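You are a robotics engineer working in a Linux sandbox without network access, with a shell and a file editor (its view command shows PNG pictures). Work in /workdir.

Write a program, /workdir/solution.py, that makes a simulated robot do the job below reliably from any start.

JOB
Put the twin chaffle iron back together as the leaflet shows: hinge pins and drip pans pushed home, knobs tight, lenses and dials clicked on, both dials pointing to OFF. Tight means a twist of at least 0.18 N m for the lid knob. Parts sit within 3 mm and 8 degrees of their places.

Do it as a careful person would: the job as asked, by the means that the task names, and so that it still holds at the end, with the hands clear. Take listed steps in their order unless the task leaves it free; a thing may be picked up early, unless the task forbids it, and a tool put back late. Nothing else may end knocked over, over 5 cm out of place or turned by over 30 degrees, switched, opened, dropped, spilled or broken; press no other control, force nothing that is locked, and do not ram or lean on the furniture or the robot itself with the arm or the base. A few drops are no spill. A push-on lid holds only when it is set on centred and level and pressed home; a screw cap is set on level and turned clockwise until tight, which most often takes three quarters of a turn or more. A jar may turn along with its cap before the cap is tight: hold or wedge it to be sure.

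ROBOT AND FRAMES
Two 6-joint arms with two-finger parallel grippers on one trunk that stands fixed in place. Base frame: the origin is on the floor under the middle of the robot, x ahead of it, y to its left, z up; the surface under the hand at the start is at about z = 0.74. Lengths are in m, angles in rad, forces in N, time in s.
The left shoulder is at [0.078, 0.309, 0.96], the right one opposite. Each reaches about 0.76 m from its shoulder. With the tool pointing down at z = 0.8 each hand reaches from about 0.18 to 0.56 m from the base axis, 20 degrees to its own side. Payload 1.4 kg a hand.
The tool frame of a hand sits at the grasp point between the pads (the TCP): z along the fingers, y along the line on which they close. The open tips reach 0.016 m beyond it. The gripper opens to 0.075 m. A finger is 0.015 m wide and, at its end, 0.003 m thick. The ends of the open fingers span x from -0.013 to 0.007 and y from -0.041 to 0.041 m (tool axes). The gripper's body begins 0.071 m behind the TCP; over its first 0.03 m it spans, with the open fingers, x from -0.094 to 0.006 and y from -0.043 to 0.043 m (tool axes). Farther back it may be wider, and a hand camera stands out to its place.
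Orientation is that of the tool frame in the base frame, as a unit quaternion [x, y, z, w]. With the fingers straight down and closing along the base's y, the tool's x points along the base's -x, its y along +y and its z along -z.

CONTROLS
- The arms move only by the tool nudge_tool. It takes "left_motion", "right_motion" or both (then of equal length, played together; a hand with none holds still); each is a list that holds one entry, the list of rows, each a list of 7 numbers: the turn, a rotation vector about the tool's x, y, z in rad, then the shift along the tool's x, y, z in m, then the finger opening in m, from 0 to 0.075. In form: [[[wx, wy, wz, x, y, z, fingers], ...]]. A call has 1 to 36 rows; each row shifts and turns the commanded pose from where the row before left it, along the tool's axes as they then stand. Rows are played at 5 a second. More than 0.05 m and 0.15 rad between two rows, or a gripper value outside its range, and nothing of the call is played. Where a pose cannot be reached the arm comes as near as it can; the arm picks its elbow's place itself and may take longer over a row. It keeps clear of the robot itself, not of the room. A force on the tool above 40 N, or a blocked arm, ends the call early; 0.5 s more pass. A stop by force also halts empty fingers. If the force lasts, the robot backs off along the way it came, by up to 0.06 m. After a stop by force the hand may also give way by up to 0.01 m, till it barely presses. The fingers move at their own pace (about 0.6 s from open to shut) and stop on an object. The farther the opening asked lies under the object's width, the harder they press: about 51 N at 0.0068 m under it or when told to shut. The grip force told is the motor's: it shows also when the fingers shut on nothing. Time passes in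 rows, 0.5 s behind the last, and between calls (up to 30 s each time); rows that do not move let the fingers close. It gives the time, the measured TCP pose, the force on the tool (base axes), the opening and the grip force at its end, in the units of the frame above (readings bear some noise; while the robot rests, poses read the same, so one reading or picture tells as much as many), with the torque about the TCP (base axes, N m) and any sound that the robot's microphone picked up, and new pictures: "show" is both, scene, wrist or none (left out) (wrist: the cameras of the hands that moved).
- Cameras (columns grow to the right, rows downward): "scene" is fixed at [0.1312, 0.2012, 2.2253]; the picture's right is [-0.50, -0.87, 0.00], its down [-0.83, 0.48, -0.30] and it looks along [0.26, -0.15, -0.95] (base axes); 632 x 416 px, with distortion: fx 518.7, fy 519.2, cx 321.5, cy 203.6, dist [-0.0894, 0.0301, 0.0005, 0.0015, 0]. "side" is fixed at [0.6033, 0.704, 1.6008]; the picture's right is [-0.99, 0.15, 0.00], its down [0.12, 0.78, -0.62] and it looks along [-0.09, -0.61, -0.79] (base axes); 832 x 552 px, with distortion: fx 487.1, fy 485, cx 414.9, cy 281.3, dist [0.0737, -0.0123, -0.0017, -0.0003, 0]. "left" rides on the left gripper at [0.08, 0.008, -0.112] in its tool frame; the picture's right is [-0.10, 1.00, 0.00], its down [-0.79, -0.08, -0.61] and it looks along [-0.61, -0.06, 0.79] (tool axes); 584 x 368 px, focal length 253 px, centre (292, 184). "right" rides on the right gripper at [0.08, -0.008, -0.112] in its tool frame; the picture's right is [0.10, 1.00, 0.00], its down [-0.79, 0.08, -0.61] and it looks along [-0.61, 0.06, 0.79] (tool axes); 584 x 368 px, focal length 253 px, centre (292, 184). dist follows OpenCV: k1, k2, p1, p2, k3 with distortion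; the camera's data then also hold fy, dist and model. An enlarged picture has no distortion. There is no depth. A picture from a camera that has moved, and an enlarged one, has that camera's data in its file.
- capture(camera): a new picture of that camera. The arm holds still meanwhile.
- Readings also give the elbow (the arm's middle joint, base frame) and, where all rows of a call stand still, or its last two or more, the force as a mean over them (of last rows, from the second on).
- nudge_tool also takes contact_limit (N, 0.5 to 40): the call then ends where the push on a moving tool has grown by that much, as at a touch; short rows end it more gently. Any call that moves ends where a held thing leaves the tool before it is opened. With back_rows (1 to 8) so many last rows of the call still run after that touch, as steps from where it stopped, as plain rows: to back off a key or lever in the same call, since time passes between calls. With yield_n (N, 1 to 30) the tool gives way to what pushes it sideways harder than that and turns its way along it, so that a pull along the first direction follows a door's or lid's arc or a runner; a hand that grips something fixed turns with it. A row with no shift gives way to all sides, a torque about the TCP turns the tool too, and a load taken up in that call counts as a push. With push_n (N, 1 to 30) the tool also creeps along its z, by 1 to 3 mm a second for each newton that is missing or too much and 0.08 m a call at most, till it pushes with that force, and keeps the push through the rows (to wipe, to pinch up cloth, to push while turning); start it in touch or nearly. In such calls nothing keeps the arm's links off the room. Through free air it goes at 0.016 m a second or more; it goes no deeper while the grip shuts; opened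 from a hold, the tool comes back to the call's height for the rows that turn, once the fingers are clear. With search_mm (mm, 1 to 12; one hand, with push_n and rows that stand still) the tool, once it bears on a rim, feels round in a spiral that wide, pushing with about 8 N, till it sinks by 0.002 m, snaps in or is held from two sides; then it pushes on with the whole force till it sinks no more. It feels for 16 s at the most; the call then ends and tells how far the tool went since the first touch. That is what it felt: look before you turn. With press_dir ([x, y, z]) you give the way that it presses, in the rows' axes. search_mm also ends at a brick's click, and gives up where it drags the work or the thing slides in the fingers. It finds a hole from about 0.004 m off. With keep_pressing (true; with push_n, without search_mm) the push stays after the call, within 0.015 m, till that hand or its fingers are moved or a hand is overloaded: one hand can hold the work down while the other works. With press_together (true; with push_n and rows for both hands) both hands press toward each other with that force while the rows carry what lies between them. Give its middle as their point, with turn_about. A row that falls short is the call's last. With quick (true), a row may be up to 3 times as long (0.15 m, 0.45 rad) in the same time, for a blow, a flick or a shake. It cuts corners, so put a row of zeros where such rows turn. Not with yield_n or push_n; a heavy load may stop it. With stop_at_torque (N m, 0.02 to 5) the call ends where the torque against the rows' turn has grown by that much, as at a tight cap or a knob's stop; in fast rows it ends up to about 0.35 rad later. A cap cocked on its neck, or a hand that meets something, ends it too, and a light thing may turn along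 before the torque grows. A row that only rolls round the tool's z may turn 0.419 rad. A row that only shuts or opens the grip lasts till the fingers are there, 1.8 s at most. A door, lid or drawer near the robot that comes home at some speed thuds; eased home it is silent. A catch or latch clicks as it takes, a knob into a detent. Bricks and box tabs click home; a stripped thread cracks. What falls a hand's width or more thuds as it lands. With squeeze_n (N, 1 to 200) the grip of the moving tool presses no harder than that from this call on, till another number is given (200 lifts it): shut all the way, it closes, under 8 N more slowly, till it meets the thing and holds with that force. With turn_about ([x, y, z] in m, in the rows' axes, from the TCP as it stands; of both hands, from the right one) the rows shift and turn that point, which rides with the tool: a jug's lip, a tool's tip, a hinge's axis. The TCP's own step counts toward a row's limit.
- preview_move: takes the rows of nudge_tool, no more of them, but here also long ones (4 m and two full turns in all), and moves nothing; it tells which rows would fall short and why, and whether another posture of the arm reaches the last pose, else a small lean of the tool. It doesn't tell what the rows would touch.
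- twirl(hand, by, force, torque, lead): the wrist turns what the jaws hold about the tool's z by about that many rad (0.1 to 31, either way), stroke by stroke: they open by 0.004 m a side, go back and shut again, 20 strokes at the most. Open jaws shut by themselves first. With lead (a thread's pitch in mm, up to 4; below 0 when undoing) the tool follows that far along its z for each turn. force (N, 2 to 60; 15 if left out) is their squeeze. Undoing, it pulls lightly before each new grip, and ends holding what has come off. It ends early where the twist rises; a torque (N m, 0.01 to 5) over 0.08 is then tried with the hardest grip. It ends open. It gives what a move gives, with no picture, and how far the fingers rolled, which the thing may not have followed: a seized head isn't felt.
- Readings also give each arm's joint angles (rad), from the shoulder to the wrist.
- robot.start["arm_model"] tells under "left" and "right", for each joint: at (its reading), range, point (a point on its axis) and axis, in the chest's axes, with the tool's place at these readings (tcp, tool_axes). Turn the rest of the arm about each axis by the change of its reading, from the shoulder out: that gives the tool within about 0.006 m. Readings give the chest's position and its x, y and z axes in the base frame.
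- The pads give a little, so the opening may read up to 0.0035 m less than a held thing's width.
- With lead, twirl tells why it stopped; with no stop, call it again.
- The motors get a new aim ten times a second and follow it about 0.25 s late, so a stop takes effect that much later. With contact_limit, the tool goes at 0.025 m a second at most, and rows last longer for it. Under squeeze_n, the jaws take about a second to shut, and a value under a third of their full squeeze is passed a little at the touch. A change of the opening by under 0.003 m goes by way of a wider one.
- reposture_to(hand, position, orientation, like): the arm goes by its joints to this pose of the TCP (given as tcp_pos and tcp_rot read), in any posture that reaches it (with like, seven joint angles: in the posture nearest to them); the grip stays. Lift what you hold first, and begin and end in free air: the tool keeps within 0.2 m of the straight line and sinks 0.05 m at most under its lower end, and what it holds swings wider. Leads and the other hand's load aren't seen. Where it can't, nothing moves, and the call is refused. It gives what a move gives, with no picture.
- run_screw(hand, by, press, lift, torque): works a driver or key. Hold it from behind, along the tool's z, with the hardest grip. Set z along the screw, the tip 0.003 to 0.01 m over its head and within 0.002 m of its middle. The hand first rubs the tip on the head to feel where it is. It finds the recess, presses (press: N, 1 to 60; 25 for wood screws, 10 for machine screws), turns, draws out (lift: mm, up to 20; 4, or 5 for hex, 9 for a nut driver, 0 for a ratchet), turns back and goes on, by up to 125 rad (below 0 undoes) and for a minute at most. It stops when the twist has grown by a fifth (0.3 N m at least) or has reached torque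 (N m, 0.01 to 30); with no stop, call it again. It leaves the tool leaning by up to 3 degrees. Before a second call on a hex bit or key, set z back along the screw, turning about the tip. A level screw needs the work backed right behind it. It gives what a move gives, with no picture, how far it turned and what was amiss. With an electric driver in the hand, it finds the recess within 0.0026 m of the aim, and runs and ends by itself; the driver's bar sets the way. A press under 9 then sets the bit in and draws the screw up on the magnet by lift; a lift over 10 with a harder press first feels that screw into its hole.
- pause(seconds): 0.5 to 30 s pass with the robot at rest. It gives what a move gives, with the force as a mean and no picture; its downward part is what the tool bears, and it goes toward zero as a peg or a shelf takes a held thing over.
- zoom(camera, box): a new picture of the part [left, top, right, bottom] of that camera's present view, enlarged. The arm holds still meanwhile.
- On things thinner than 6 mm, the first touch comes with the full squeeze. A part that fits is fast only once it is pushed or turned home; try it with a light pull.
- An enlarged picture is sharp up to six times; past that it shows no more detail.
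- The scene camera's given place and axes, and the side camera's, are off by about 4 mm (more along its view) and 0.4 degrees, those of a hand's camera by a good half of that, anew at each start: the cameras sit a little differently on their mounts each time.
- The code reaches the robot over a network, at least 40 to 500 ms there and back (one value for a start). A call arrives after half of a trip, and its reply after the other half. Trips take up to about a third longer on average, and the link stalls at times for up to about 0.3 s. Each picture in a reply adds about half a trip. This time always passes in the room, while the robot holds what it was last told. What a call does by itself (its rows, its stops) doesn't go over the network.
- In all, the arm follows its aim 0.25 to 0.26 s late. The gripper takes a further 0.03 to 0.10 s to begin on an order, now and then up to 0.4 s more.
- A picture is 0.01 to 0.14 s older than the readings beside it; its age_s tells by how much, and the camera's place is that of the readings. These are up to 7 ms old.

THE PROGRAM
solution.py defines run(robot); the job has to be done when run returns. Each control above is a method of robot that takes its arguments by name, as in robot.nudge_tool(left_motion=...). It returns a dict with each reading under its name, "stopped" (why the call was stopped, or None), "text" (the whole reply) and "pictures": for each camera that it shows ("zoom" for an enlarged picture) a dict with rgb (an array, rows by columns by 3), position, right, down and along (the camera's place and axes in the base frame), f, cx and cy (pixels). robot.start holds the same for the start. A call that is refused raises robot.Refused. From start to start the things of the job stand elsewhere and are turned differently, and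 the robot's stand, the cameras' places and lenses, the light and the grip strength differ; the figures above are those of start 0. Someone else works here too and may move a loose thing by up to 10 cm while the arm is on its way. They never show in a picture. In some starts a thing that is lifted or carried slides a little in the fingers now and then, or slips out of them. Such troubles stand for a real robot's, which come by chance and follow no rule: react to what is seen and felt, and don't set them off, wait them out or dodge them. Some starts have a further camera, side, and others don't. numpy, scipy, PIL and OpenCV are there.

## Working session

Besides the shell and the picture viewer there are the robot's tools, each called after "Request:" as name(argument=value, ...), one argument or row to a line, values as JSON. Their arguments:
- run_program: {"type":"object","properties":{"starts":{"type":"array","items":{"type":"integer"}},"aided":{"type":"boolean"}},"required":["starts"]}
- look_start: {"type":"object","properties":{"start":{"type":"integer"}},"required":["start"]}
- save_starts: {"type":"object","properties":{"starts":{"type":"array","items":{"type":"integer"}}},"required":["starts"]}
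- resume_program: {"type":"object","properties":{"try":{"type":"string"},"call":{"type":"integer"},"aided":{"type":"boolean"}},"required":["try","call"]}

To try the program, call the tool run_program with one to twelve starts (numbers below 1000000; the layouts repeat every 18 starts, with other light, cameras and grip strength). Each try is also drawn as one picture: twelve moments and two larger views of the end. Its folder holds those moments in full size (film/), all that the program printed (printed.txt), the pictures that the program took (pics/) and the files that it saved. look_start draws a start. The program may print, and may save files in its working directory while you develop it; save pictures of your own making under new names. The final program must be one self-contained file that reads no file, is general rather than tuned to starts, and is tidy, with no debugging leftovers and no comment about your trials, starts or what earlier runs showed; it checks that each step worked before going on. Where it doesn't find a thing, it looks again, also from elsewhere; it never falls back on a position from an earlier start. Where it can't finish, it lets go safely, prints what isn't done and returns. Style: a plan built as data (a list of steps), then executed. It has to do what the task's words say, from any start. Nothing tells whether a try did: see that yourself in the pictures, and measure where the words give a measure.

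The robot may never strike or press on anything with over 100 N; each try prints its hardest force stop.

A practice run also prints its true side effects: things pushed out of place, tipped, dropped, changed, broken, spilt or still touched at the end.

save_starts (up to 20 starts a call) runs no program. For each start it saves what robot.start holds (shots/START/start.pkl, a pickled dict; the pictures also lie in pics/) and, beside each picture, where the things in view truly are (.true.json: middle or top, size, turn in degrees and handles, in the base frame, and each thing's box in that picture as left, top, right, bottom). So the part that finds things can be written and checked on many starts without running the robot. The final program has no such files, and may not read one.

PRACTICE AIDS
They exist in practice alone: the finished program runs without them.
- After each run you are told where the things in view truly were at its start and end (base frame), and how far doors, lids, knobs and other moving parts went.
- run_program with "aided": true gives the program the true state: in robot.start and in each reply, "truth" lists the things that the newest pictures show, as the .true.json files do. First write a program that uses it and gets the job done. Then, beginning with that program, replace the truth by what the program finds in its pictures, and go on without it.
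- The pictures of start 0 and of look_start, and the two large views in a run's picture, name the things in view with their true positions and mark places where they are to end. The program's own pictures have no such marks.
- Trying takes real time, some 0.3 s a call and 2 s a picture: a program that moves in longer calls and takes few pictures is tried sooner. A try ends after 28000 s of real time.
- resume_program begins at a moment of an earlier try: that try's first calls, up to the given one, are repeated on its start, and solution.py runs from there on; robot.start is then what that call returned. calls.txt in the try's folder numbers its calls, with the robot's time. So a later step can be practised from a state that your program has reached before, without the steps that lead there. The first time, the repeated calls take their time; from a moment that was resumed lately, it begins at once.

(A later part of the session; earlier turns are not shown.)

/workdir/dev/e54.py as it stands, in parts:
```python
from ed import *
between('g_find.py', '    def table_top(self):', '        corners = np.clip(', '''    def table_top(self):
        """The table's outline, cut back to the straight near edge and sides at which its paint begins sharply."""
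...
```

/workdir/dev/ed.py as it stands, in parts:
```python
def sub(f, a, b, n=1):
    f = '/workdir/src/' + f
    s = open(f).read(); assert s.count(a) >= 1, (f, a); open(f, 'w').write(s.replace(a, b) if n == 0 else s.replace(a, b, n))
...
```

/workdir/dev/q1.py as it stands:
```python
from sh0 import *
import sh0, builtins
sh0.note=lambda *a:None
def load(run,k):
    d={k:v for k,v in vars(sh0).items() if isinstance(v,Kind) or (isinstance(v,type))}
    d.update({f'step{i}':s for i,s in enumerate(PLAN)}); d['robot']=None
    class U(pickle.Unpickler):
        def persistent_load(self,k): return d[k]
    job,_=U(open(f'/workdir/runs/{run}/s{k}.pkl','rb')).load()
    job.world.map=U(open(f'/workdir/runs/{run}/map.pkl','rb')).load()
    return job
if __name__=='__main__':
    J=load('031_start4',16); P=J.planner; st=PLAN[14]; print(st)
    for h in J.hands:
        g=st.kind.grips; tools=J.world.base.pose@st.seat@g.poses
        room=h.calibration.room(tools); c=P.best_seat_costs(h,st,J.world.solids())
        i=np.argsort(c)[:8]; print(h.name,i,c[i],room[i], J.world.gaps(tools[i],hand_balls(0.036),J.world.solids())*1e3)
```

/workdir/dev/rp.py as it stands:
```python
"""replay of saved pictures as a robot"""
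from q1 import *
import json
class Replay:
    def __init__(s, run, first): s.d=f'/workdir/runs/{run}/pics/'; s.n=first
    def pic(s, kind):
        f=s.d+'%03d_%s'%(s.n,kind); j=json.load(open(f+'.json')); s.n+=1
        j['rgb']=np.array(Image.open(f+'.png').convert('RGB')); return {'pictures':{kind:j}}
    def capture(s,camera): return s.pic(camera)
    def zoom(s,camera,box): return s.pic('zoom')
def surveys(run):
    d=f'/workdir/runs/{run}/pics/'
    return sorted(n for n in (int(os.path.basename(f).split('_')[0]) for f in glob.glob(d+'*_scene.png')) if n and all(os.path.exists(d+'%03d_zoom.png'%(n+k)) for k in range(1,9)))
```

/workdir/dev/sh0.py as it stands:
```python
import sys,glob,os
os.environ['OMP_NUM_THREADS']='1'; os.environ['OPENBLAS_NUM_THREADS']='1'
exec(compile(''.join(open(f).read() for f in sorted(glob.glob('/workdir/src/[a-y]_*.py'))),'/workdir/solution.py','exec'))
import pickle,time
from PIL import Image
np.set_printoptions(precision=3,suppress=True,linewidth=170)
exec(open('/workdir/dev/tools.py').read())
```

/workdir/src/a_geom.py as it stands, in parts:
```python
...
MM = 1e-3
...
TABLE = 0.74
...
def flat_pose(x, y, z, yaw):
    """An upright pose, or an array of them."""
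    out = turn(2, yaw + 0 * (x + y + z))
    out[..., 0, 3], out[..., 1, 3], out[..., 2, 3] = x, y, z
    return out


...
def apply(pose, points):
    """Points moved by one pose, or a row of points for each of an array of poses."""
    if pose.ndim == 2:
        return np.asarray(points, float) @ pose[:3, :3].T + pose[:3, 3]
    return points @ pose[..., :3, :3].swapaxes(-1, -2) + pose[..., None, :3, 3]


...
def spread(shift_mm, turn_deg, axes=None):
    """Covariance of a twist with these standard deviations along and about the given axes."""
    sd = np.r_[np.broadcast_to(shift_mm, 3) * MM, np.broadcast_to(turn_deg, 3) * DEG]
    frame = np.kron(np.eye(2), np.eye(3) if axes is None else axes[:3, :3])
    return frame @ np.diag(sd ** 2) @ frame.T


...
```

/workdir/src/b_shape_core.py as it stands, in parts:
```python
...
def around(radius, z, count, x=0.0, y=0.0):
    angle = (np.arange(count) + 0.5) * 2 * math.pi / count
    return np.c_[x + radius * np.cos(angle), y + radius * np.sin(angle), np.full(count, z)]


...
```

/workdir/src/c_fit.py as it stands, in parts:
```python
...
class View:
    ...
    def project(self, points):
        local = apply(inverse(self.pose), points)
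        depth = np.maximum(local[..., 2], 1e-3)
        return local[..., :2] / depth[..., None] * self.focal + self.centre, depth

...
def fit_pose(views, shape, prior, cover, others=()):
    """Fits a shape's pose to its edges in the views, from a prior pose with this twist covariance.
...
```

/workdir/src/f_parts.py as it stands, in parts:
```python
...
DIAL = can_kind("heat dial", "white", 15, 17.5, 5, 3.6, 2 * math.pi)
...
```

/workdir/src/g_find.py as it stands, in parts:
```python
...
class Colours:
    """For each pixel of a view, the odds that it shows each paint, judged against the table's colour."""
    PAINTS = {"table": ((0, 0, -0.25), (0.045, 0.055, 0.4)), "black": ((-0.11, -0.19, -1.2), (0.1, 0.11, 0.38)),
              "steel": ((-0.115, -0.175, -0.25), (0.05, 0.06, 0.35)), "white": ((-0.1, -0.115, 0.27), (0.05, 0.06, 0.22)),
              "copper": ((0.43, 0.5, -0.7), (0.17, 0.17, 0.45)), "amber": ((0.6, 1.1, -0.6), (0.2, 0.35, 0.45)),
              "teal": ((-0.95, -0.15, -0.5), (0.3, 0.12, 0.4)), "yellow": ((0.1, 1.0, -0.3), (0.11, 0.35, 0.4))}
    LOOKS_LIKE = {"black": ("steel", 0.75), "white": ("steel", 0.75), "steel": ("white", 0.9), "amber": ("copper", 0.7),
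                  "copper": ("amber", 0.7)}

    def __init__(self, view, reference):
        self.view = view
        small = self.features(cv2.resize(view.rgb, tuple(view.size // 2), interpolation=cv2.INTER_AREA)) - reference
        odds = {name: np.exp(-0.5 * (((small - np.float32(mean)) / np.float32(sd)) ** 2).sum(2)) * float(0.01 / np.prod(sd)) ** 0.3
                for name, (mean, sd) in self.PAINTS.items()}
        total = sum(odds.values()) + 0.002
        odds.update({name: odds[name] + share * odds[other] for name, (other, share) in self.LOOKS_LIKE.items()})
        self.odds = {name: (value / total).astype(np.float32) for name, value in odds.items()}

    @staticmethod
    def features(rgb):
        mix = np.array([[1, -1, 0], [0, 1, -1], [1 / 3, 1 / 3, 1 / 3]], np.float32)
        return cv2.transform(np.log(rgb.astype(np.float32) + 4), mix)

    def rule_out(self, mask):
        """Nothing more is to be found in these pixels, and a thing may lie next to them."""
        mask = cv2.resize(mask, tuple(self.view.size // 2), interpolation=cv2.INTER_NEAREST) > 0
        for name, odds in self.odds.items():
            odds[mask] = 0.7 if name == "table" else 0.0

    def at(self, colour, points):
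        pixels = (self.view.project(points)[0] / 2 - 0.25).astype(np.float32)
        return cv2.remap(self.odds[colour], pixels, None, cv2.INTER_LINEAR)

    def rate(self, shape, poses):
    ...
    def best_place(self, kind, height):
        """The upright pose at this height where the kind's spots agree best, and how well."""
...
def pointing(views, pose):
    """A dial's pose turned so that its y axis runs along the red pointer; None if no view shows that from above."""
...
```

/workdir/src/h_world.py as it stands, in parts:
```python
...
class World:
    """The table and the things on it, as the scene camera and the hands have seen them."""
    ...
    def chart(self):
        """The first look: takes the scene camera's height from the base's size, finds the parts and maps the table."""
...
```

```bash
cd /workdir; cat src/j_planner.py
```

```text
# ---------------------------------------------------------------- choosing hands, grips and stopovers

@dataclass
class Move:
    """A hand takes a thing to the stopover or, with none, to its seat, by one of its usual grips or of those given."""
    cost: float
    hand: Hand
    thing: Thing
    grip: int
    stopover: np.ndarray = None
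    grips: Grips = None

    @property
    def dragged(self):
        return self.grips is not None and self.grips is self.thing.kind.drags


def cheapest(moves):
    return min((move for move in moves if np.isfinite(move.cost)), key=lambda move: move.cost, default=None)


def sample(costs, below, most):
    """The ranks of so many costs at most, picked evenly from those below a bound."""
    ranks = np.flatnonzero(costs < below)
    return ranks[np.random.default_rng(0).permutation(len(ranks))[:most]]


def swept(shape, *poses):
    """The solid that a shape fills on a straight way through these poses."""
    zone = Shape(1)
    zone.solid(np.vstack([apply(pose, shape.hull) for pose in poses]) / MM)
    return zone, np.eye(4)


def seatings(step):
    """Poses in the base's frame at which a part may be let go, each with a cost."""
    rolls = {0: 0, 60: 1, -60: 1, 30: 4, -30: 4, 15: 4, -15: 4, 45: 4, -45: 4} if step.kind is PIN else {0: 0}
    shorts = (6, 12, 18) if step.finish == "shove" else (0,)
    return [(raised(step.short_of(short * MM, roll * DEG), MM * (step.kind is PAN)), cost + short / 8)
            for roll, cost in rolls.items() for short in shorts]


def touches(point, way, depth):
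    """Poses at which the shut fingertips, reaching this deep below a point, touch it when they come along the way.

    A pose costs more the higher up on the fingers the touch is.
    """
    family = fingertips([point / MM - (0, 0, depth / MM)])
    z, least, most, thick = np.array(FINGER)[::-1].T
    cuts = np.linspace(16, -30, 24)
    outline = np.vstack([np.c_[np.interp(cuts, z, x), side * np.interp(cuts, z, y), cuts]
                         for x, y in ((least, 0 * thick + 3), (most, thick)) for side in (1, -1)]) * MM
    points = apply(family.poses, outline) - point
    ahead = np.where(points[..., 2] < depth, points @ way, -1)
    family.poses[:, :3, 3] -= np.outer(ahead.max(1), way)
    family.costs += (ahead.max(1) - np.where(points[..., 2] < 0, ahead, -1).max(1)) / (2 * MM)
    return family


class Planner:
    """Rates tool poses by costs, which are infinite for those that cannot be taken, and picks the cheapest."""

    def __init__(self, world, hands):
        self.world, self.hands, self.shunned = world, hands, []

    def reach_costs(self, hand, tools):
        """The cost for being near a joint's end or like a pose at which something went wrong."""
        room = np.minimum(hand.calibration.room(tools), hand.calibration.room(backed(tools, 0.02)) + 0.03)
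        costs = np.where(room > 0.007, (0.14 / np.maximum(room, 0.007)) ** 2, np.inf)
        for pose in self.shunned:
            unlike = np.linalg.norm(tools[..., :3, :3] - pose[:3, :3], axis=(-2, -1))
            costs += 8 * np.exp(-(unlike / 0.35) ** 2) * (np.linalg.norm(tools[..., :2, 3] - pose[:2, 3], axis=-1) < 0.04)
        return costs

    def gap_costs(self, tools, openings, solids, costs):
        """Adds the cost for being near the table or these solids, and for having the camera's view blocked by them."""
        costs = costs + np.zeros(len(tools))
        for opening in np.unique(openings):
            pick = np.flatnonzero(np.isfinite(costs) & (openings == opening))
            gaps = self.world.gaps(tools[pick], hand_balls(min(opening, WIDE)), solids, 5 * MM) / MM
            costs[pick] += np.where(gaps > -3.5, np.interp(gaps, (-3.5, -1.5, 0.3, 1, 2, 5), (400, 60, 8, 2.5, 1, 0)), np.inf)
        pick = np.isfinite(costs)
        costs[pick] += np.interp(self.world.gaps(tools[pick], LINE_OF_SIGHT, solids, 5 * MM) / MM, (-8, 4), (5, 0))
        return costs

    def costs(self, hand, tools, openings, solids, costs=0.0):
        costs = self.gap_costs(tools, openings, solids, costs + self.reach_costs(hand, tools))
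        pick = np.flatnonzero(np.isfinite(costs))
        costs[pick[hand.wrist_gaps(tools[pick], solids) < 0.01]] = np.inf
        return costs

    def take_costs(self, hand, thing, pose, costs=0.0, zones=()):
        grips = thing.kind.grips
        return self.costs(hand, pose @ grips.poses, grips.openings, [*self.world.solids(thing), *zones], costs + grips.costs)

    def best_take(self, thing):
        return cheapest(Move(costs.min(), hand, thing, costs.argmin())
                        for hand in self.hands for costs in [self.take_costs(hand, thing, thing.pose)])

    # ---- seats

    def seat_costs(self, hand, step, seats, grips, widths, solids):
        """Costs of putting a part on each of these seats with the grip of the same rank, over the whole way in."""
        base = self.world.base.pose
        entries = step.seat[:3, 3] - step.way * (step.entry + 4) * MM
        starts = seats.copy()
        starts[:, :3, 3] += np.outer((entries - seats[:, :3, 3]) @ step.way, step.way)
        costs = 0.5 * self.costs(hand, base @ starts @ grips, widths, solids)
        return self.costs(hand, base @ seats @ grips, widths + PLAY, solids, costs)

    def best_seat_costs(self, hand, step, solids):
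        """For each grip of a step's part, the cost of its best way into the seat."""
        grips = step.kind.grips
        costs = np.min([cost + self.seat_costs(hand, step, np.tile(seat, (len(grips.poses), 1, 1)), grips.poses, grips.widths, solids)
                        for seat, cost in seatings(step)], axis=0)
        return costs if step.kind.repeat else np.tile(costs.reshape(len(ANY), -1).min(0), len(ANY))

    def best_seat(self, hand, step, near=None):
        """The best seat for the part as the hand now holds it; one that is turned little from a given pose."""
        yaws = [0] if step.kind.repeat else np.arange(0, 360, 5) * DEG
        seats, costs = map(np.array, zip(*[(seat @ turn(2, yaw), cost) for seat, cost in seatings(step) for yaw in yaws]))
        if near is not None:
            costs = costs + 10 * np.linalg.norm((self.world.base.pose @ seats - near)[:, :3, :3], axis=(1, 2))
        costs = costs + self.seat_costs(hand, step, seats, inverse(hand.held), np.full(len(seats), hand.width),
                                        self.world.solids(hand.load))
        if np.isinf(costs.min()):
            raise Setback(f"the {step} cannot be put in from this grip")
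        return seats[costs.argmin()]

    def best_push(self, thing, point, way, distance, depth):
        """The hand and its first pose for pushing a thing at this point by this distance along the way."""
        family, best = touches(point, way, depth), []
        for hand in self.hands:
            costs = family.costs
            for along in (-8 * MM, distance / 2, distance + 3 * MM):
                costs = self.costs(hand, shift(along * way) @ family.poses, family.widths, self.world.solids(thing), costs)
            best.append(Move(costs.min(), hand, thing, costs.argmin()))
        best = cheapest(best)
        if best is None:
            raise Setback(f"the {thing.step} cannot be pushed")
        note("push", best.hand.name, round(best.cost, 1), round(distance / MM, 1))
        return best.hand, family.poses[best.grip]

    def best_stroke(self, thing):
        """The hand and the row of grips, in a round thing's frame, by which it is turned clockwise farthest at a time."""
        grips, best = thing.kind.grips, []
        for hand in self.hands:
            costs = self.costs(hand, thing.pose @ grips.poses, grips.widths + 4 * PLAY, self.world.solids(thing), grips.costs)
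            for count in range(3, 16):
                runs = (np.arange(len(ANY))[:, None] - np.arange(count)) % len(ANY)
                runs = np.arange(len(costs)).reshape(len(ANY), -1)[runs].swapaxes(1, 2).reshape(-1, count)
                scores = costs[runs].max(1) + costs[runs].mean(1) + 40 / (count - 1)
                best.append(Move(scores.min(), hand, thing, runs[scores.argmin()]))
        best = cheapest(best)
        if best is None:
            raise Setback(f"the {thing.step} cannot be turned")
        note("stroke", best.hand.name, round(best.cost, 1), len(best.grip))
        span = (len(best.grip) - 1) * 10
        return best.hand, turn(2, -np.linspace(0, span, math.ceil(span / 7.4) + 1) * DEG) @ grips.poses[best.grip[0]]

    def viewpoints(self, thing):
        """Hands with poses from which they see a thing from above, the best first and each from another side."""
        top = apply(thing.pose, thing.kind.shape.hull).max(0)[2]
        family, choices = grips((np.r_[thing.pose[:2, 3], top + 0.04] / MM, 60, ANY, 0, 0)), []
        for hand in self.hands:
            costs = self.costs(hand, family.poses, family.widths, self.world.solids(), family.costs)
            choices += [(cost, hand, pose) for cost, pose in zip(costs, family.poses) if cost < 20]
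        while choices:
            _, hand, pose = min(choices, key=lambda choice: choice[0])
            yield hand, pose
            choices = [choice for choice in choices if choice[2][:3, 1] @ pose[:3, 1] < 0.6]

    # ---- moves over the table

    def lane(self, step):
        """The room that a part and the hand need before the seat."""
        base = self.world.base.pose
        return swept(step.kind.shape, base @ step.seat, base @ shift(-step.way * (step.entry + 50) * MM) @ step.seat)

    def stopovers(self, thing, zones):
        """Poses on the table where the thing would stand well clear of the edge, of these zones and of all else."""
        x, y, yaw = mesh(np.arange(0.2, 0.66, 0.02), np.arange(-0.6, 0.61, 0.025), np.arange(0, 360, 20) * DEG).T
        poses = flat_pose(x, y, TABLE, yaw)
        corners = thing.kind.shape.hull[:, :2]
        corners = np.vstack([corners[ConvexHull(corners).vertices], [0, 0]])
        free = np.zeros((500, 800), np.uint8)
        cv2.fillConvexPoly(free, ((self.world.top + (0, 0.8)) / (2 * MM))[:, ::-1].astype(np.int32), 1)
        for shape, pose in (*self.world.solids(thing), *zones, *(self.lane(step) for step in PLAN if step.kind is PAN)):
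            cv2.fillConvexPoly(free, cv2.convexHull(((apply(pose, shape.hull)[:, 1::-1] + (0.8, 0)) / (2 * MM)).astype(np.int32)), 0)
        room = cv2.distanceTransform(free, cv2.DIST_L2, 3) * 2 * MM
        outline = np.vstack([corners, 0.5 * (corners + np.roll(corners, 1, 0)), 0.5 * corners])
        cells = ((apply(poses, np.c_[outline, np.zeros(len(outline))])[..., :2] + (0, 0.8)) / (2 * MM)).astype(int)
        return poses[sample(-room[cells[..., 0], cells[..., 1]].min(1), -0.02, 700)]

    def via_stopover(self, thing, takes, gives, zones=()):
        """Good first carries to a stopover, given each hand's costs for taking and for seating by each grip."""
        poses, grips = self.stopovers(thing, zones), thing.kind.grips

        def quick(table):
            """For each stopover, the cost by reach alone."""
            best = np.full(len(poses), np.inf)
            for hand, costs in table.items():
                few = sample(costs, min(costs.min() + 10, 1e3), 30)
                best = np.minimum(best, (costs[few] + self.reach_costs(hand, poses[:, None] @ grips.poses[few])).min(1, initial=np.inf))
            return best

        way = 6 * np.linalg.norm(poses[:, :3, 3] - thing.pose[:3, 3], axis=1)
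        bounds, moves = quick(takes) + np.minimum(quick(gives), 50 + 50 * poses[:, 0, 3]) + way, []
        for i in np.argsort(bounds)[:40]:
            if np.isinf(bounds[i]) or sum(move.cost < 50 for move in moves) > 8:
                break
            onward = min(self.take_costs(hand, thing, poses[i], costs, zones).min() for hand, costs in gives.items())
            for hand, costs in takes.items():
                costs = self.take_costs(hand, thing, poses[i], costs - grips.costs)
                moves.append(Move(8 + costs.min() + min(onward, 50 + 50 * poses[i, 0, 3]) + way[i], hand, thing, costs.argmin(), poses[i]))
        return moves

    def leanings(self, thing, grip, opening):
        """The two most upright poses, each with a cost, at which a thing in this grip touches the table at the origin."""
        poses = hand_turn(0, np.arange(-90, 91, 5) * DEG) @ inverse(grip)
        corners = apply(poses, thing.kind.shape.hull)
        poses[:, :3, 3] -= np.c_[corners.mean(1)[:, :2], corners[..., 2].min(1)]
        costs = self.gap_costs(raised(poses @ grip, TABLE), np.full(len(poses), opening), [], 25 * np.arccos(np.clip(poses[:, 2, 2], -1, 1)))
        return [(costs[i], poses[i]) for i in np.argsort(costs)[:2]]

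    def release(self, hand, thing, grip, opening, poses):
        """The cost of the best of these poses for letting go of a thing in this grip, and that pose."""
        way = 20 * np.linalg.norm((poses - thing.pose)[:, :3, 3], axis=1)
        costs = self.costs(hand, poses @ grip, np.full(len(poses), opening), self.world.solids(thing), way)
        return costs.min(), poses[costs.argmin()]

    def turnovers(self, thing, zones):
        """Carries after which a tumbled thing is let go on the table, as nearly upright as can be."""
        holds, places, moves = thing.kind.holds, self.stopovers(thing, zones), []
        for hand in self.hands:
            takes = self.costs(hand, thing.pose @ holds.poses, holds.openings, self.world.solids(), holds.costs)
            choices = [(takes[grip] + cost, grip, pose) for grip in sample(takes, takes.min() + 30, 150)
                       for cost, pose in self.leanings(thing, holds.poses[grip], holds.openings[grip])]
            for cost, grip, pose in sorted(choices, key=lambda choice: choice[0])[:12]:
                more, pose = self.release(hand, thing, holds.poses[grip], holds.openings[grip], places @ pose)
                moves.append(Move(8 + cost + more, hand, thing, grip, pose, holds))
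        return moves

    def best_aside(self, thing, zones):
        """The carry that takes a thing to the table outside these zones, or None."""
        takes = {hand: self.take_costs(hand, thing, thing.pose) for hand in self.hands}
        moves = self.via_stopover(thing, takes, dict.fromkeys(self.hands, 0 * thing.kind.grips.costs), zones)
        if thing.askew and thing.step is None and all(move.cost > 30 for move in moves):
            moves += self.turnovers(thing, zones)
        return cheapest(moves)

    def best_rest(self, hand):
        """The pose on the table in which the held part is best set down; upright if that can be."""
        thing, grip, opening = hand.load, inverse(hand.held), hand.width + 2 * PLAY
        places = self.stopovers(thing, ())
        for _, lean in [(0, np.eye(4)), *self.leanings(thing, grip, opening)]:
            cost, pose = self.release(hand, thing, grip, opening, places @ lean)
            if np.isfinite(cost):
                return pose
        raise Setback(f"there is no room to set the {thing.kind.name} down")

    def drag_costs(self, hand, thing, solids):
        """The cost of each of a thing's drags, and the way toward the hand's shoulder; shut fingertips have to hook the thing."""
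        drags, way = thing.kind.drags, unit((shoulder(hand.side) - thing.pose[:3, 3]) * (1, 1, 0))
        tools = thing.pose @ drags.poses
        costs = drags.costs + self.reach_costs(hand, tools)
        hooks = np.flatnonzero(np.isfinite(costs) & (drags.widths == 0))
        tips = np.array([apply(tools[hooks], TIPS[None])[:, 0] + length * way for length in np.arange(0, 0.05, 0.002)])
        gaps = thing.kind.shape.distance(apply(inverse(thing.pose), tips.reshape(-1, 3))).reshape(len(tips), -1)
        costs[hooks[gaps.min(0) > 2.5 * MM]] = np.inf
        costs[np.argsort(costs)[2500:]] = np.inf
        return self.gap_costs(tools, drags.openings, [thing.solid, *solids], costs), way

    def drags(self, thing):
        """Ways to slide a thing over free table to where it is easier to grip."""
        drags, solids, moves = thing.kind.drags, self.world.solids(thing), []
        rim = thing.kind.shape.hull * (1, 1, 0) + (0, 0, 8 * MM)
        for hand in self.hands:
            starts, way = self.drag_costs(hand, thing, solids)
            few = np.argsort(starts)[:min(40, np.isfinite(starts).sum())]
            for length, angle in mesh((0.04, 0.07, 0.1), np.arange(0, 360, 20) * DEG) if len(few) else ():
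                path = np.array(line(thing.pose, shift(length * rotation(angle * UP) @ way) @ thing.pose, 6))
                if self.world.gaps(path, np.c_[rim, np.zeros(len(rim))], solids).min() > 6 * MM:
                    costs = starts[few] + 60 * abs(np.linalg.norm(path[-1, :2, 3] - shoulder(hand.side)[:2]) - 0.45)
                    for pose in path[[2, 5]]:
                        costs = costs + self.costs(hand, raised(pose, 3 * MM) @ drags.poses[few], 0 * few, solids) / 4
                    if np.isfinite(costs.min()):
                        onward = min(25, *(self.take_costs(other, thing, path[-1]).min() for other in self.hands))
                        moves.append(Move(12 + costs.min() + onward, hand, thing, few[costs.argmin()], path[-1], drags))
        return moves

    def best_move(self, step, things):
        """The next move that brings one of the things toward the step's seat, or None if none can be moved."""
        seat, moves = (self.world.base.pose @ step.seat)[:3, 3], []
        gives = {thing: {hand: self.best_seat_costs(hand, step, self.world.solids(thing)) for hand in self.hands} for thing in things}
        takes = {thing: {hand: self.take_costs(hand, thing, thing.pose) for hand in self.hands} for thing in things}
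        for thing, hand in itertools.product(things, self.hands):
            costs = takes[thing][hand] + gives[thing][hand] + 10 * np.linalg.norm(thing.pose[:3, 3] - seat)
            moves.append(Move(costs.min(), hand, thing, costs.argmin()))
        if all(move.cost > 16 for move in moves):
            for move in [move for thing in things for move in self.via_stopover(thing, takes[thing], gives[thing])]:
                move.cost += 10 * np.linalg.norm(move.stopover[:3, 3] - seat)
                moves.append(move)
        if step.kind.drags and all(move.cost > 35 for move in moves):
            moves += [move for thing in things if thing.step is None for move in self.drags(thing)]
        return cheapest(moves)

    # ---- where the base stands

    def seat_trouble(self, step):
        """A function that gives the cost of a step's best way in if the base were slid by a given shift."""
        base, grips = self.world.base.pose, step.kind.grips
        solids = [self.world.base.solid, *((done.kind.shape, base @ done.seat) for done in PLAN[:PLAN.index(step)])]
        seats, costs = map(np.array, zip(*seatings(step)))
        tools = ((base @ seats)[:, None] @ grips.poses).reshape(-1, 4, 4)
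        costs = costs[:, None] + self.gap_costs(raised(grips.poses, TABLE), grips.openings, [], grips.costs)
        costs = self.gap_costs(tools, np.tile(grips.widths + PLAY, len(seats)), solids, costs.ravel())
        few = sample(costs, costs.min() + 6, 250)
        back = shift(-base[:3, :3] @ step.way * step.entry * MM)
        return lambda slide: min((costs[few] + self.reach_costs(hand, slide @ tools[few])
                                  + 0.5 * self.reach_costs(hand, slide @ back @ tools[few])).min() for hand in self.hands)

    def take_trouble(self, thing):
        """A function that gives the cost of getting hold of a thing if the base, with its lids on, were slid by a given shift."""
        base, grips, choices = self.world.base.pose, thing.kind.grips, []
        iron = [self.world.base.solid, *((step.kind.shape, base @ step.seat) for step in PLAN if step.kind in (TEAL, YELLOW))]
        for hand in self.hands:
            costs = self.costs(hand, thing.pose @ grips.poses, grips.openings, self.world.fixed, grips.costs)
            few = sample(costs, 40, 60)
            choices.append((thing.pose @ grips.poses[few], costs[few]))
            if thing.kind.drags and thing.pose[0, 3] > base[0, 3]:
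                costs, way = self.drag_costs(hand, thing, self.world.fixed)
                few = sample(costs, costs.min() + 8, 60)
                choices.append((shift(0.045 * way) @ thing.pose @ thing.kind.drags.poses[few], costs[few] + 8))
        tools, costs = map(np.concatenate, zip(*choices))
        balls = hand_balls(grips.openings[0])

        def trouble(slide):
            gaps = self.world.gaps(raised(tools, 0.03), balls, [(shape, raised(slide @ pose, 0.03)) for shape, pose in iron])
            return (costs + np.interp(gaps / MM, (0, 4, 10, 22), (100, 25, 8, 0))).min(initial=np.inf)

        return trouble

    def best_slide(self, steps):
        """The drag of the base after which the seats of these steps and all parts are best in reach; None if it may stay."""
        base, drags = self.world.base, BASE.drags
        troubles = {step: self.seat_trouble(step) for step in steps}
        troubles.update({thing: self.take_trouble(thing) for thing in self.world.loose()})

        def worry(key, slide):
            return min(max(troubles[key](slide) - 4, 0) ** 2 / 8, 100)

        now = {key: worry(key, np.eye(4)) for key in troubles}
        note("trouble", [(key.kind.name, round(float(value))) for key, value in now.items() if value > 0.5])
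        hindrance = {thing: 5 + getattr(self.best_take(thing), "cost", np.inf) for thing in self.world.loose()}
        footprint = np.vstack([1.1 * BASE.shape.hull, *(step.short_of(step.entry * MM, 0)[:3, 3] for step in PLAN if step.kind is PAN)])
        choices, best = [], Move(sum(now.values()), None, base, 0)
        for slide in [shift(x, y, 0) for x, y in mesh(np.arange(-0.16, 0.05, 0.02), np.arange(-0.24, 0.25, 0.02)) if math.hypot(x, y) > 0.03]:
            in_way = self.world.within(swept(BASE.shape, base.pose, slide @ base.pose))
            cost = 10 + 30 * np.linalg.norm(slide[:3, 3]) + sum(hindrance[thing] for thing in in_way)
            cost += 3000 * max(self.world.overhang(apply(slide @ base.pose, footprint)).max(), 0)
            if cost < best.cost and all(BASE.shape.distance(apply(inverse(slide @ base.pose) @ pose, np.linspace(*shape.hull[[0, 4]], 20))).min()
                                        > 0.02 for shape, pose in self.world.fixed):
                choices.append((cost, slide, in_way))
        for cost, slide, in_way in sorted(choices, key=lambda choice: choice[0]):
            for key in sorted(now, key=now.get, reverse=True):
                if cost < best.cost and key not in in_way:
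                    cost += worry(key, slide)
            for hand in self.hands if cost < best.cost else ():
                costs = sum(self.reach_costs(hand, pose @ drags.poses) for pose in (base.pose, slide @ base.pose)) + drags.costs
                best = cheapest([best, Move(cost + costs.min(), hand, base, costs.argmin(), slide @ base.pose, drags)])
        return best if best.hand else None
```

```bash
cd /workdir/dev; cat > u6.py <<'EOF'
from rp import *
import sys
run=sys.argv[1]
W=World(Replay(run,3))
orig=World.find
def find(self, kind, colours, others):
    if kind is DIAL:
        view=colours.view
        p=view.project(np.array([[0.21,-0.059,TABLE+0.0175]]))[0][0].astype(int)
        f=Colours.features(view.rgb)-self.table_colour
        print('feat dial', f[p[1]-6:p[1]+6,p[0]-6:p[0]+6].reshape(-1,3).mean(0), 'table', f[p[1]-6:p[1]+6,p[0]+25:p[0]+35].reshape(-1,3).mean(0))
        print({k:round(float(o[p[1]//2-3:p[1]//2+3,p[0]//2-3:p[0]//2+3].mean()),2) for k,o in colours.odds.items()})
        pose,score=colours.best_place(kind,TABLE); print('best',pose[:3,3],score)
        cover = spread((3, 3, 0.1), (0.05, 0.05, 0.3 / max(kind.shape.radius, 0.05)))
        fit=fit_pose([view],kind.shape,pose,cover,others); print('seen',fit.seen,fit.count,pointing([view],fit.pose) is not None)
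        cv2.imwrite('/tmp/a.png',cv2.resize(view.rgb[p[1]-60:p[1]+60,p[0]-80:p[0]+80,::-1],None,fx=4,fy=4))
    return orig(self,kind,colours,others)
World.find=find
W.chart()
print([(t.kind.name,t.pose[:2,3].round(3).tolist()) for t in W.things])
EOF
python3 u6.py 044_start206
```

```text
feat dial [ 0.03  -0.072 -0.391] table [ 0.036  0.026 -0.58 ]
{'table': 0.37, 'black': 0.32, 'steel': 0.41, 'white': 0.33, 'copper': 0.08, 'amber': 0.07, 'teal': 0.01, 'yellow': 0.02}
best [ 0.275 -0.058  0.74 ] 0.9365963
seen 0.7776495645078493 152 True
feat dial [ 0.03  -0.072 -0.391] table [ 0.036  0.026 -0.58 ]
{'table': 0.37, 'black': 0.32, 'steel': 0.41, 'white': 0.33, 'copper': 0.08, 'amber': 0.07, 'teal': 0.01, 'yellow': 0.02}
best [0.174 0.429 0.74 ] 0.4707201
seen 0.20844483255396018 151 False
[('base', [0.466, -0.171]), ('teal lid', [0.682, 0.229]), ('yellow lid', [0.553, -0.5]), ('lower plate', [0.363, -0.386]), ('lower plate', [0.389, 0.122]), ('upper plate', [0.315, 0.388]), ('upper plate', [0.334, -0.582]), ('heating ring', [0.206, -0.313]), ('heating ring', [0.213, 0.044]), ('drip pan', [0.497, -0.361]), ('drip pan', [0.45, 0.003]), ('lid knob', [0.255, -0.479]), ('lid knob', [0.227, 0.216]), ('heat dial', [0.274, -0.06]), ('lamp lens', [0.293, -0.012]), ('lamp lens', [0.213, -0.188]), ('hinge pin', [0.362, 0.234]), ('hinge pin', [0.613, -0.351])]
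```

View /tmp/a.png

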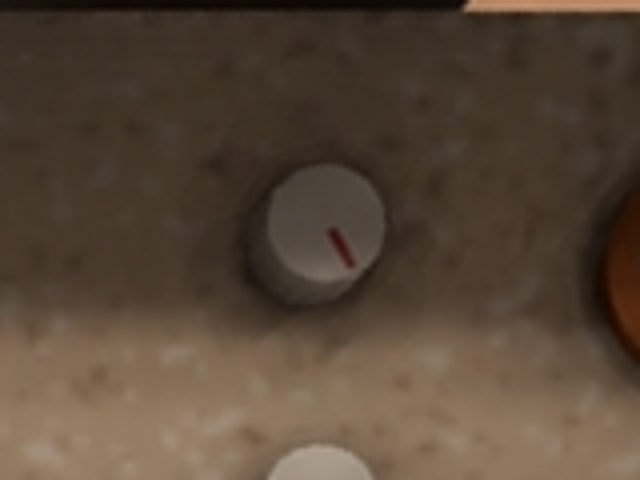

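```bash
cd /workdir/dev; cat > u7.py <<'EOF'
from rp import *
import sys,re
# colour features of dial tops in all chart pictures
for run in sys.argv[1:]:
    W=World(Replay(run,3)); W.chart(); v=W.map.view
    f=Colours.features(cv2.blur(v.rgb,(2,2)))-W.table_colour
    ps=[t.pose for t in W.things if t.kind is DIAL]
    if run.endswith('206'): ps.append(flat_pose(0.208,-0.0575,TABLE,0))
    for p in ps:
        px=v.project(apply(p,np.vstack([around(r*MM,0.0175,12) for r in (4,8,11)])))[0].astype(int)
        px2=v.project(apply(p,around(0.028,0,24)))[0].astype(int)
        print(run,p[:2,3].round(3),np.median(f[px[:,1],px[:,0]],0).round(3),np.median(f[px2[:,1],px2[:,0]],0).round(3))
EOF
python3 u7.py $(cd ../runs; ls -d 044_*)
```

```text
044_start200 [ 0.318 -0.288] [-0.076 -0.097  0.283] [0.008 0.012 0.025]
044_start200 [ 0.316 -0.18 ] [-0.077 -0.1    0.159] [ 0.022  0.013 -0.221]
044_start201 [ 0.382 -0.061] [-0.081 -0.115  0.273] [ 0.02   0.006 -0.033]
044_start201 [ 0.322 -0.155] [-0.075 -0.102  0.136] [ 0.024  0.009 -0.184]
044_start202 [0.325 0.185] [-0.09  -0.103  0.443] [0.012 0.008 0.033]
044_start202 [ 0.312 -0.26 ] [-0.084 -0.096  0.263] [ 0.011  0.012 -0.007]
044_start203 [0.305 0.082] [-0.089 -0.115  0.382] [0.015 0.014 0.058]
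044_start203 [0.369 0.133] [-0.079 -0.105  0.204] [ 0.017  0.009 -0.048]
044_start204 [ 0.365 -0.021] [-0.086 -0.111  0.441] [0.016 0.015 0.143]
044_start204 [ 0.245 -0.046] [-0.088 -0.106  0.371] [ 0.019  0.012 -0.055]
044_start205 [ 0.315 -0.289] [-0.092 -0.099  0.384] [0.011 0.014 0.083]
044_start205 [0.628 0.128] [-0.095 -0.105  0.392] [0.005 0.003 0.085]
044_start206 [ 0.274 -0.06 ] [-0.079 -0.112  0.304] [0.012 0.006 0.003]
044_start206 [ 0.208 -0.058] [-0.058 -0.085 -0.355] [ 0.035  0.035 -0.63 ]
044_start207 [0.322 0.023] [-0.093 -0.105  0.504] [0.012 0.02  0.167]
044_start207 [ 0.377 -0.028] [-0.087 -0.104  0.37 ] [0.013 0.015 0.073]
044_start208 [0.317 0.015] [-0.084 -0.097  0.394] [ 0.02   0.014 -0.003]
044_start208 [ 0.37  -0.103] [-0.071 -0.099  0.127] [ 0.018  0.018 -0.206]
044_start209 [0.358 0.339] [-0.089 -0.104  0.355] [0.01  0.008 0.052]
044_start209 [ 0.579 -0.274] [-0.091 -0.111  0.41 ] [0.006 0.004 0.077]
044_start210 [0.375 0.013] [-0.084 -0.101  0.355] [0.011 0.02  0.121]
044_start210 [0.299 0.115] [-0.083 -0.101  0.349] [0.017 0.015 0.098]
044_start211 [0.372 0.103] [-0.086 -0.097  0.303] [0.015 0.013 0.01 ]
044_start211 [0.336 0.175] [-0.084 -0.106  0.199] [ 0.007  0.008 -0.097]
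```

```bash
cd /workdir/dev; cp -r ../src /tmp/src_bak9; cat ed.py; cat q1.py | head -30; cat > u8.py <<'EOF'
from rp import *
import sys,pickle
out={}
for run in sys.argv[2:]:
    try:
        W=World(Replay(run,3))
        sc=[]
        ob=Colours.best_place
        def bp(self,kind,h):
            p,s=ob(self,kind,h); sc.append((kind.name,round(float(s),2))); return p,s
        Colours.best_place=bp
        W.chart()
        Colours.best_place=ob
        out[run]=([(t.kind.name,t.pose) for t in W.things],sc)
        print(run,len(W.things),len(sc),sorted(sc,key=lambda x:x[1])[:3],flush=True)
    except Exception as e: print(run,'ERR',repr(e))
pickle.dump(out,open(sys.argv[1],'wb'))
EOF
R=$(cd ../runs; ls -d 044_* 043_*); time python3 u8.py /tmp/old.pkl $R
```

```text
def sub(f, a, b, n=1):
    f = '/workdir/src/' + f
    s = open(f).read(); assert s.count(a) >= 1, (f, a); open(f, 'w').write(s.replace(a, b) if n == 0 else s.replace(a, b, n))
def between(f, a, b, new):
    f = '/workdir/src/' + f
    s = open(f).read(); i = s.index(a); j = s.index(b, i) if b else len(s); open(f, 'w').write(s[:i] + new + s[j:])
from sh0 import *
import sh0, builtins
sh0.note=lambda *a:None
def load(run,k):
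    d={k:v for k,v in vars(sh0).items() if isinstance(v,Kind) or (isinstance(v,type))}
    d.update({f'step{i}':s for i,s in enumerate(PLAN)}); d['robot']=None
    class U(pickle.Unpickler):
        def persistent_load(self,k): return d[k]
    job,_=U(open(f'/workdir/runs/{run}/s{k}.pkl','rb')).load()
    job.world.map=U(open(f'/workdir/runs/{run}/map.pkl','rb')).load()
    return job
if __name__=='__main__':
    J=load('031_start4',16); P=J.planner; st=PLAN[14]; print(st)
    for h in J.hands:
        g=st.kind.grips; tools=J.world.base.pose@st.seat@g.poses
        room=h.calibration.room(tools); c=P.best_seat_costs(h,st,J.world.solids())
        i=np.argsort(c)[:8]; print(h.name,i,c[i],room[i], J.world.gaps(tools[i],hand_balls(0.036),J.world.solids())*1e3)
043_start100 19 20 [('base', 0.86), ('lamp lens', 0.86), ('base', 0.87)]
043_start101 19 20 [('base', 0.89), ('base', 0.89), ('drip pan', 0.89)]
043_start102 19 20 [('drip pan', 0.87), ('base', 0.88), ('base', 0.89)]
043_start103 19 20 [('upper plate', 0.88), ('lamp lens', 0.89), ('base', 0.9)]
043_start104 19 20 [('drip pan', 0.88), ('base', 0.89), ('base', 0.89)]
043_start105 19 20 [('upper plate', 0.78), ('upper plate', 0.79), ('lamp lens', 0.81)]
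043_start106 19 20 [('base', 0.87), ('base', 0.87), ('upper plate', 0.87)]
043_start107 19 20 [('hinge pin', 0.73), ('base', 0.87), ('base', 0.87)]
043_start108 19 20 [('base', 0.86), ('base', 0.86), ('yellow lid', 0.87)]
043_start109 ERR FileNotFoundError(2, 'No such file or directory')
044_start200 ERR RecursionError('maximum recursion depth exceeded')
044_start201 ERR RecursionError('maximum recursion depth exceeded')
044_start202 ERR RecursionError('maximum recursion depth exceeded')
044_start203 ERR RecursionError('maximum recursion depth exceeded')
044_start204 ERR RecursionError('maximum recursion depth exceeded')
044_start205 ERR RecursionError('maximum recursion depth exceeded')
044_start206 ERR RecursionError('maximum recursion depth exceeded')
044_start207 ERR RecursionError('maximum recursion depth exceeded')
044_start208 ERR RecursionError('maximum recursion depth exceeded')
044_start209 ERR RecursionError('maximum recursion depth exceeded')
044_start210 ERR RecursionError('maximum recursion depth exceeded')
044_start211 ERR RecursionError('maximum recursion depth exceeded')
real	1m17.483s
user	1m16.566s
sys	0m0.852s
```

```bash
cd /workdir/dev; cat > u8.py <<'EOF'
from rp import *
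import sys,pickle
out={}; sc=[]
ob=Colours.best_place
def bp(self,kind,h):
    p,s=ob(self,kind,h); sc.append((kind.name,round(float(s),2))); return p,s
Colours.best_place=bp
for run in sys.argv[2:]:
    try:
        W=World(Replay(run,surveys(run)[0])); sc=[]
        W.chart()
        out[run]=([(t.kind.name,t.pose) for t in W.things],sc)
        print(run,len(W.things),len(sc),sorted(sc,key=lambda x:x[1])[:3],flush=True)
    except Exception as e: print(run,'ERR',repr(e))
pickle.dump(out,open(sys.argv[1],'wb'))
EOF
python3 u8.py /tmp/old2.pkl 043_start109 $(cd ../runs; ls -d 044_*) > /tmp/old2.txt &
sleep 3
cat > e55.py <<'EOF'
from ed import *
sub('g_find.py','''        odds = {name: np.exp''','''        small -= self.shadows(small)[..., None] * self.SHADE
        odds = {name: np.exp''')
sub('g_find.py','''                  "copper": ("amber", 0.7)}
''','''                  "copper": ("amber", 0.7)}
    SHADE = np.float32((0.025, 0.028, -0.6))
''')
sub('g_find.py','''    def rule_out(self''','''    @staticmethod
    def shadows(features):
        """For each pixel, how deep in a wide shadow it lies (0 to 1), told by what has the table's hue around it."""
        bare = np.exp(-0.5 * (((features[..., :2] - 0.02) / 0.035) ** 2).sum(2))
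        light = cv2.GaussianBlur(bare * features[..., 2], None, 7) / (cv2.GaussianBlur(bare, None, 7) + 0.02)
        return np.clip(-2.5 * light - 0.6, 0, 1)

    def rule_out(self''')
EOF
python3 e55.py; python3 u8.py /tmp/new.pkl $(cd ../runs; ls -d 044_* 043_*) > /tmp/new.txt; wait; cat /tmp/old2.txt; echo; cat /tmp/new.txt
```

```text
043_start109 ERR FileNotFoundError(2, 'No such file or directory')
044_start200 19 20 [('lamp lens', 0.88), ('yellow lid', 0.89), ('base', 0.9)]
044_start201 19 20 [('upper plate', 0.81), ('lamp lens', 0.82), ('lamp lens', 0.83)]
044_start202 19 20 [('base', 0.88), ('base', 0.88), ('lamp lens', 0.88)]
044_start203 19 20 [('lamp lens', 0.85), ('lamp lens', 0.86), ('base', 0.87)]
044_start204 19 20 [('drip pan', 0.87), ('hinge pin', 0.88), ('lamp lens', 0.89)]
044_start205 19 20 [('base', 0.88), ('base', 0.88), ('drip pan', 0.88)]
044_start206 18 21 [('heat dial', 0.44), ('heat dial', 0.47), ('hinge pin', 0.76)]
044_start207 19 20 [('upper plate', 0.81), ('lamp lens', 0.84), ('upper plate', 0.85)]
044_start208 19 20 [('base', 0.88), ('base', 0.88), ('yellow lid', 0.89)]
044_start209 19 20 [('drip pan', 0.84), ('base', 0.88), ('base', 0.89)]
044_start210 19 20 [('drip pan', 0.86), ('base', 0.89), ('base', 0.89)]
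044_start211 19 20 [('base', 0.89), ('base', 0.89), ('upper plate', 0.89)]

043_start100 19 20 [('base', 0.84), ('base', 0.84), ('lamp lens', 0.86)]
043_start101 19 20 [('base', 0.87), ('base', 0.87), ('drip pan', 0.89)]
043_start102 19 20 [('base', 0.87), ('base', 0.87), ('drip pan', 0.87)]
043_start103 19 20 [('base', 0.88), ('base', 0.88), ('upper plate', 0.88)]
043_start104 19 20 [('base', 0.87), ('base', 0.87), ('drip pan', 0.89)]
043_start105 19 20 [('upper plate', 0.77), ('upper plate', 0.79), ('lamp lens', 0.81)]
043_start106 19 20 [('base', 0.85), ('base', 0.85), ('upper plate', 0.86)]
043_start107 19 20 [('hinge pin', 0.73), ('base', 0.86), ('base', 0.86)]
043_start108 19 20 [('base', 0.85), ('base', 0.85), ('yellow lid', 0.86)]
043_start109 ERR FileNotFoundError(2, 'No such file or directory')
044_start200 19 20 [('base', 0.87), ('base', 0.87), ('lamp lens', 0.88)]
044_start201 19 20 [('upper plate', 0.8), ('lamp lens', 0.82), ('drip pan', 0.83)]
044_start202 19 20 [('base', 0.86), ('base', 0.86), ('lamp lens', 0.88)]
044_start203 19 20 [('base', 0.84), ('base', 0.84), ('lamp lens', 0.85)]
044_start204 19 20 [('drip pan', 0.85), ('base', 0.87), ('base', 0.88)]
044_start205 19 20 [('base', 0.86), ('base', 0.87), ('drip pan', 0.89)]
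044_start206 19 20 [('lid knob', 0.76), ('hinge pin', 0.76), ('upper plate', 0.81)]
044_start207 19 20 [('upper plate', 0.8), ('base', 0.83), ('base', 0.83)]
044_start208 19 20 [('base', 0.86), ('base', 0.86), ('yellow lid', 0.89)]
044_start209 19 20 [('drip pan', 0.83), ('base', 0.87), ('base', 0.87)]
044_start210 19 20 [('drip pan', 0.85), ('base', 0.87), ('base', 0.88)]
044_start211 19 20 [('base', 0.88), ('base', 0.88), ('upper plate', 0.89)]
```

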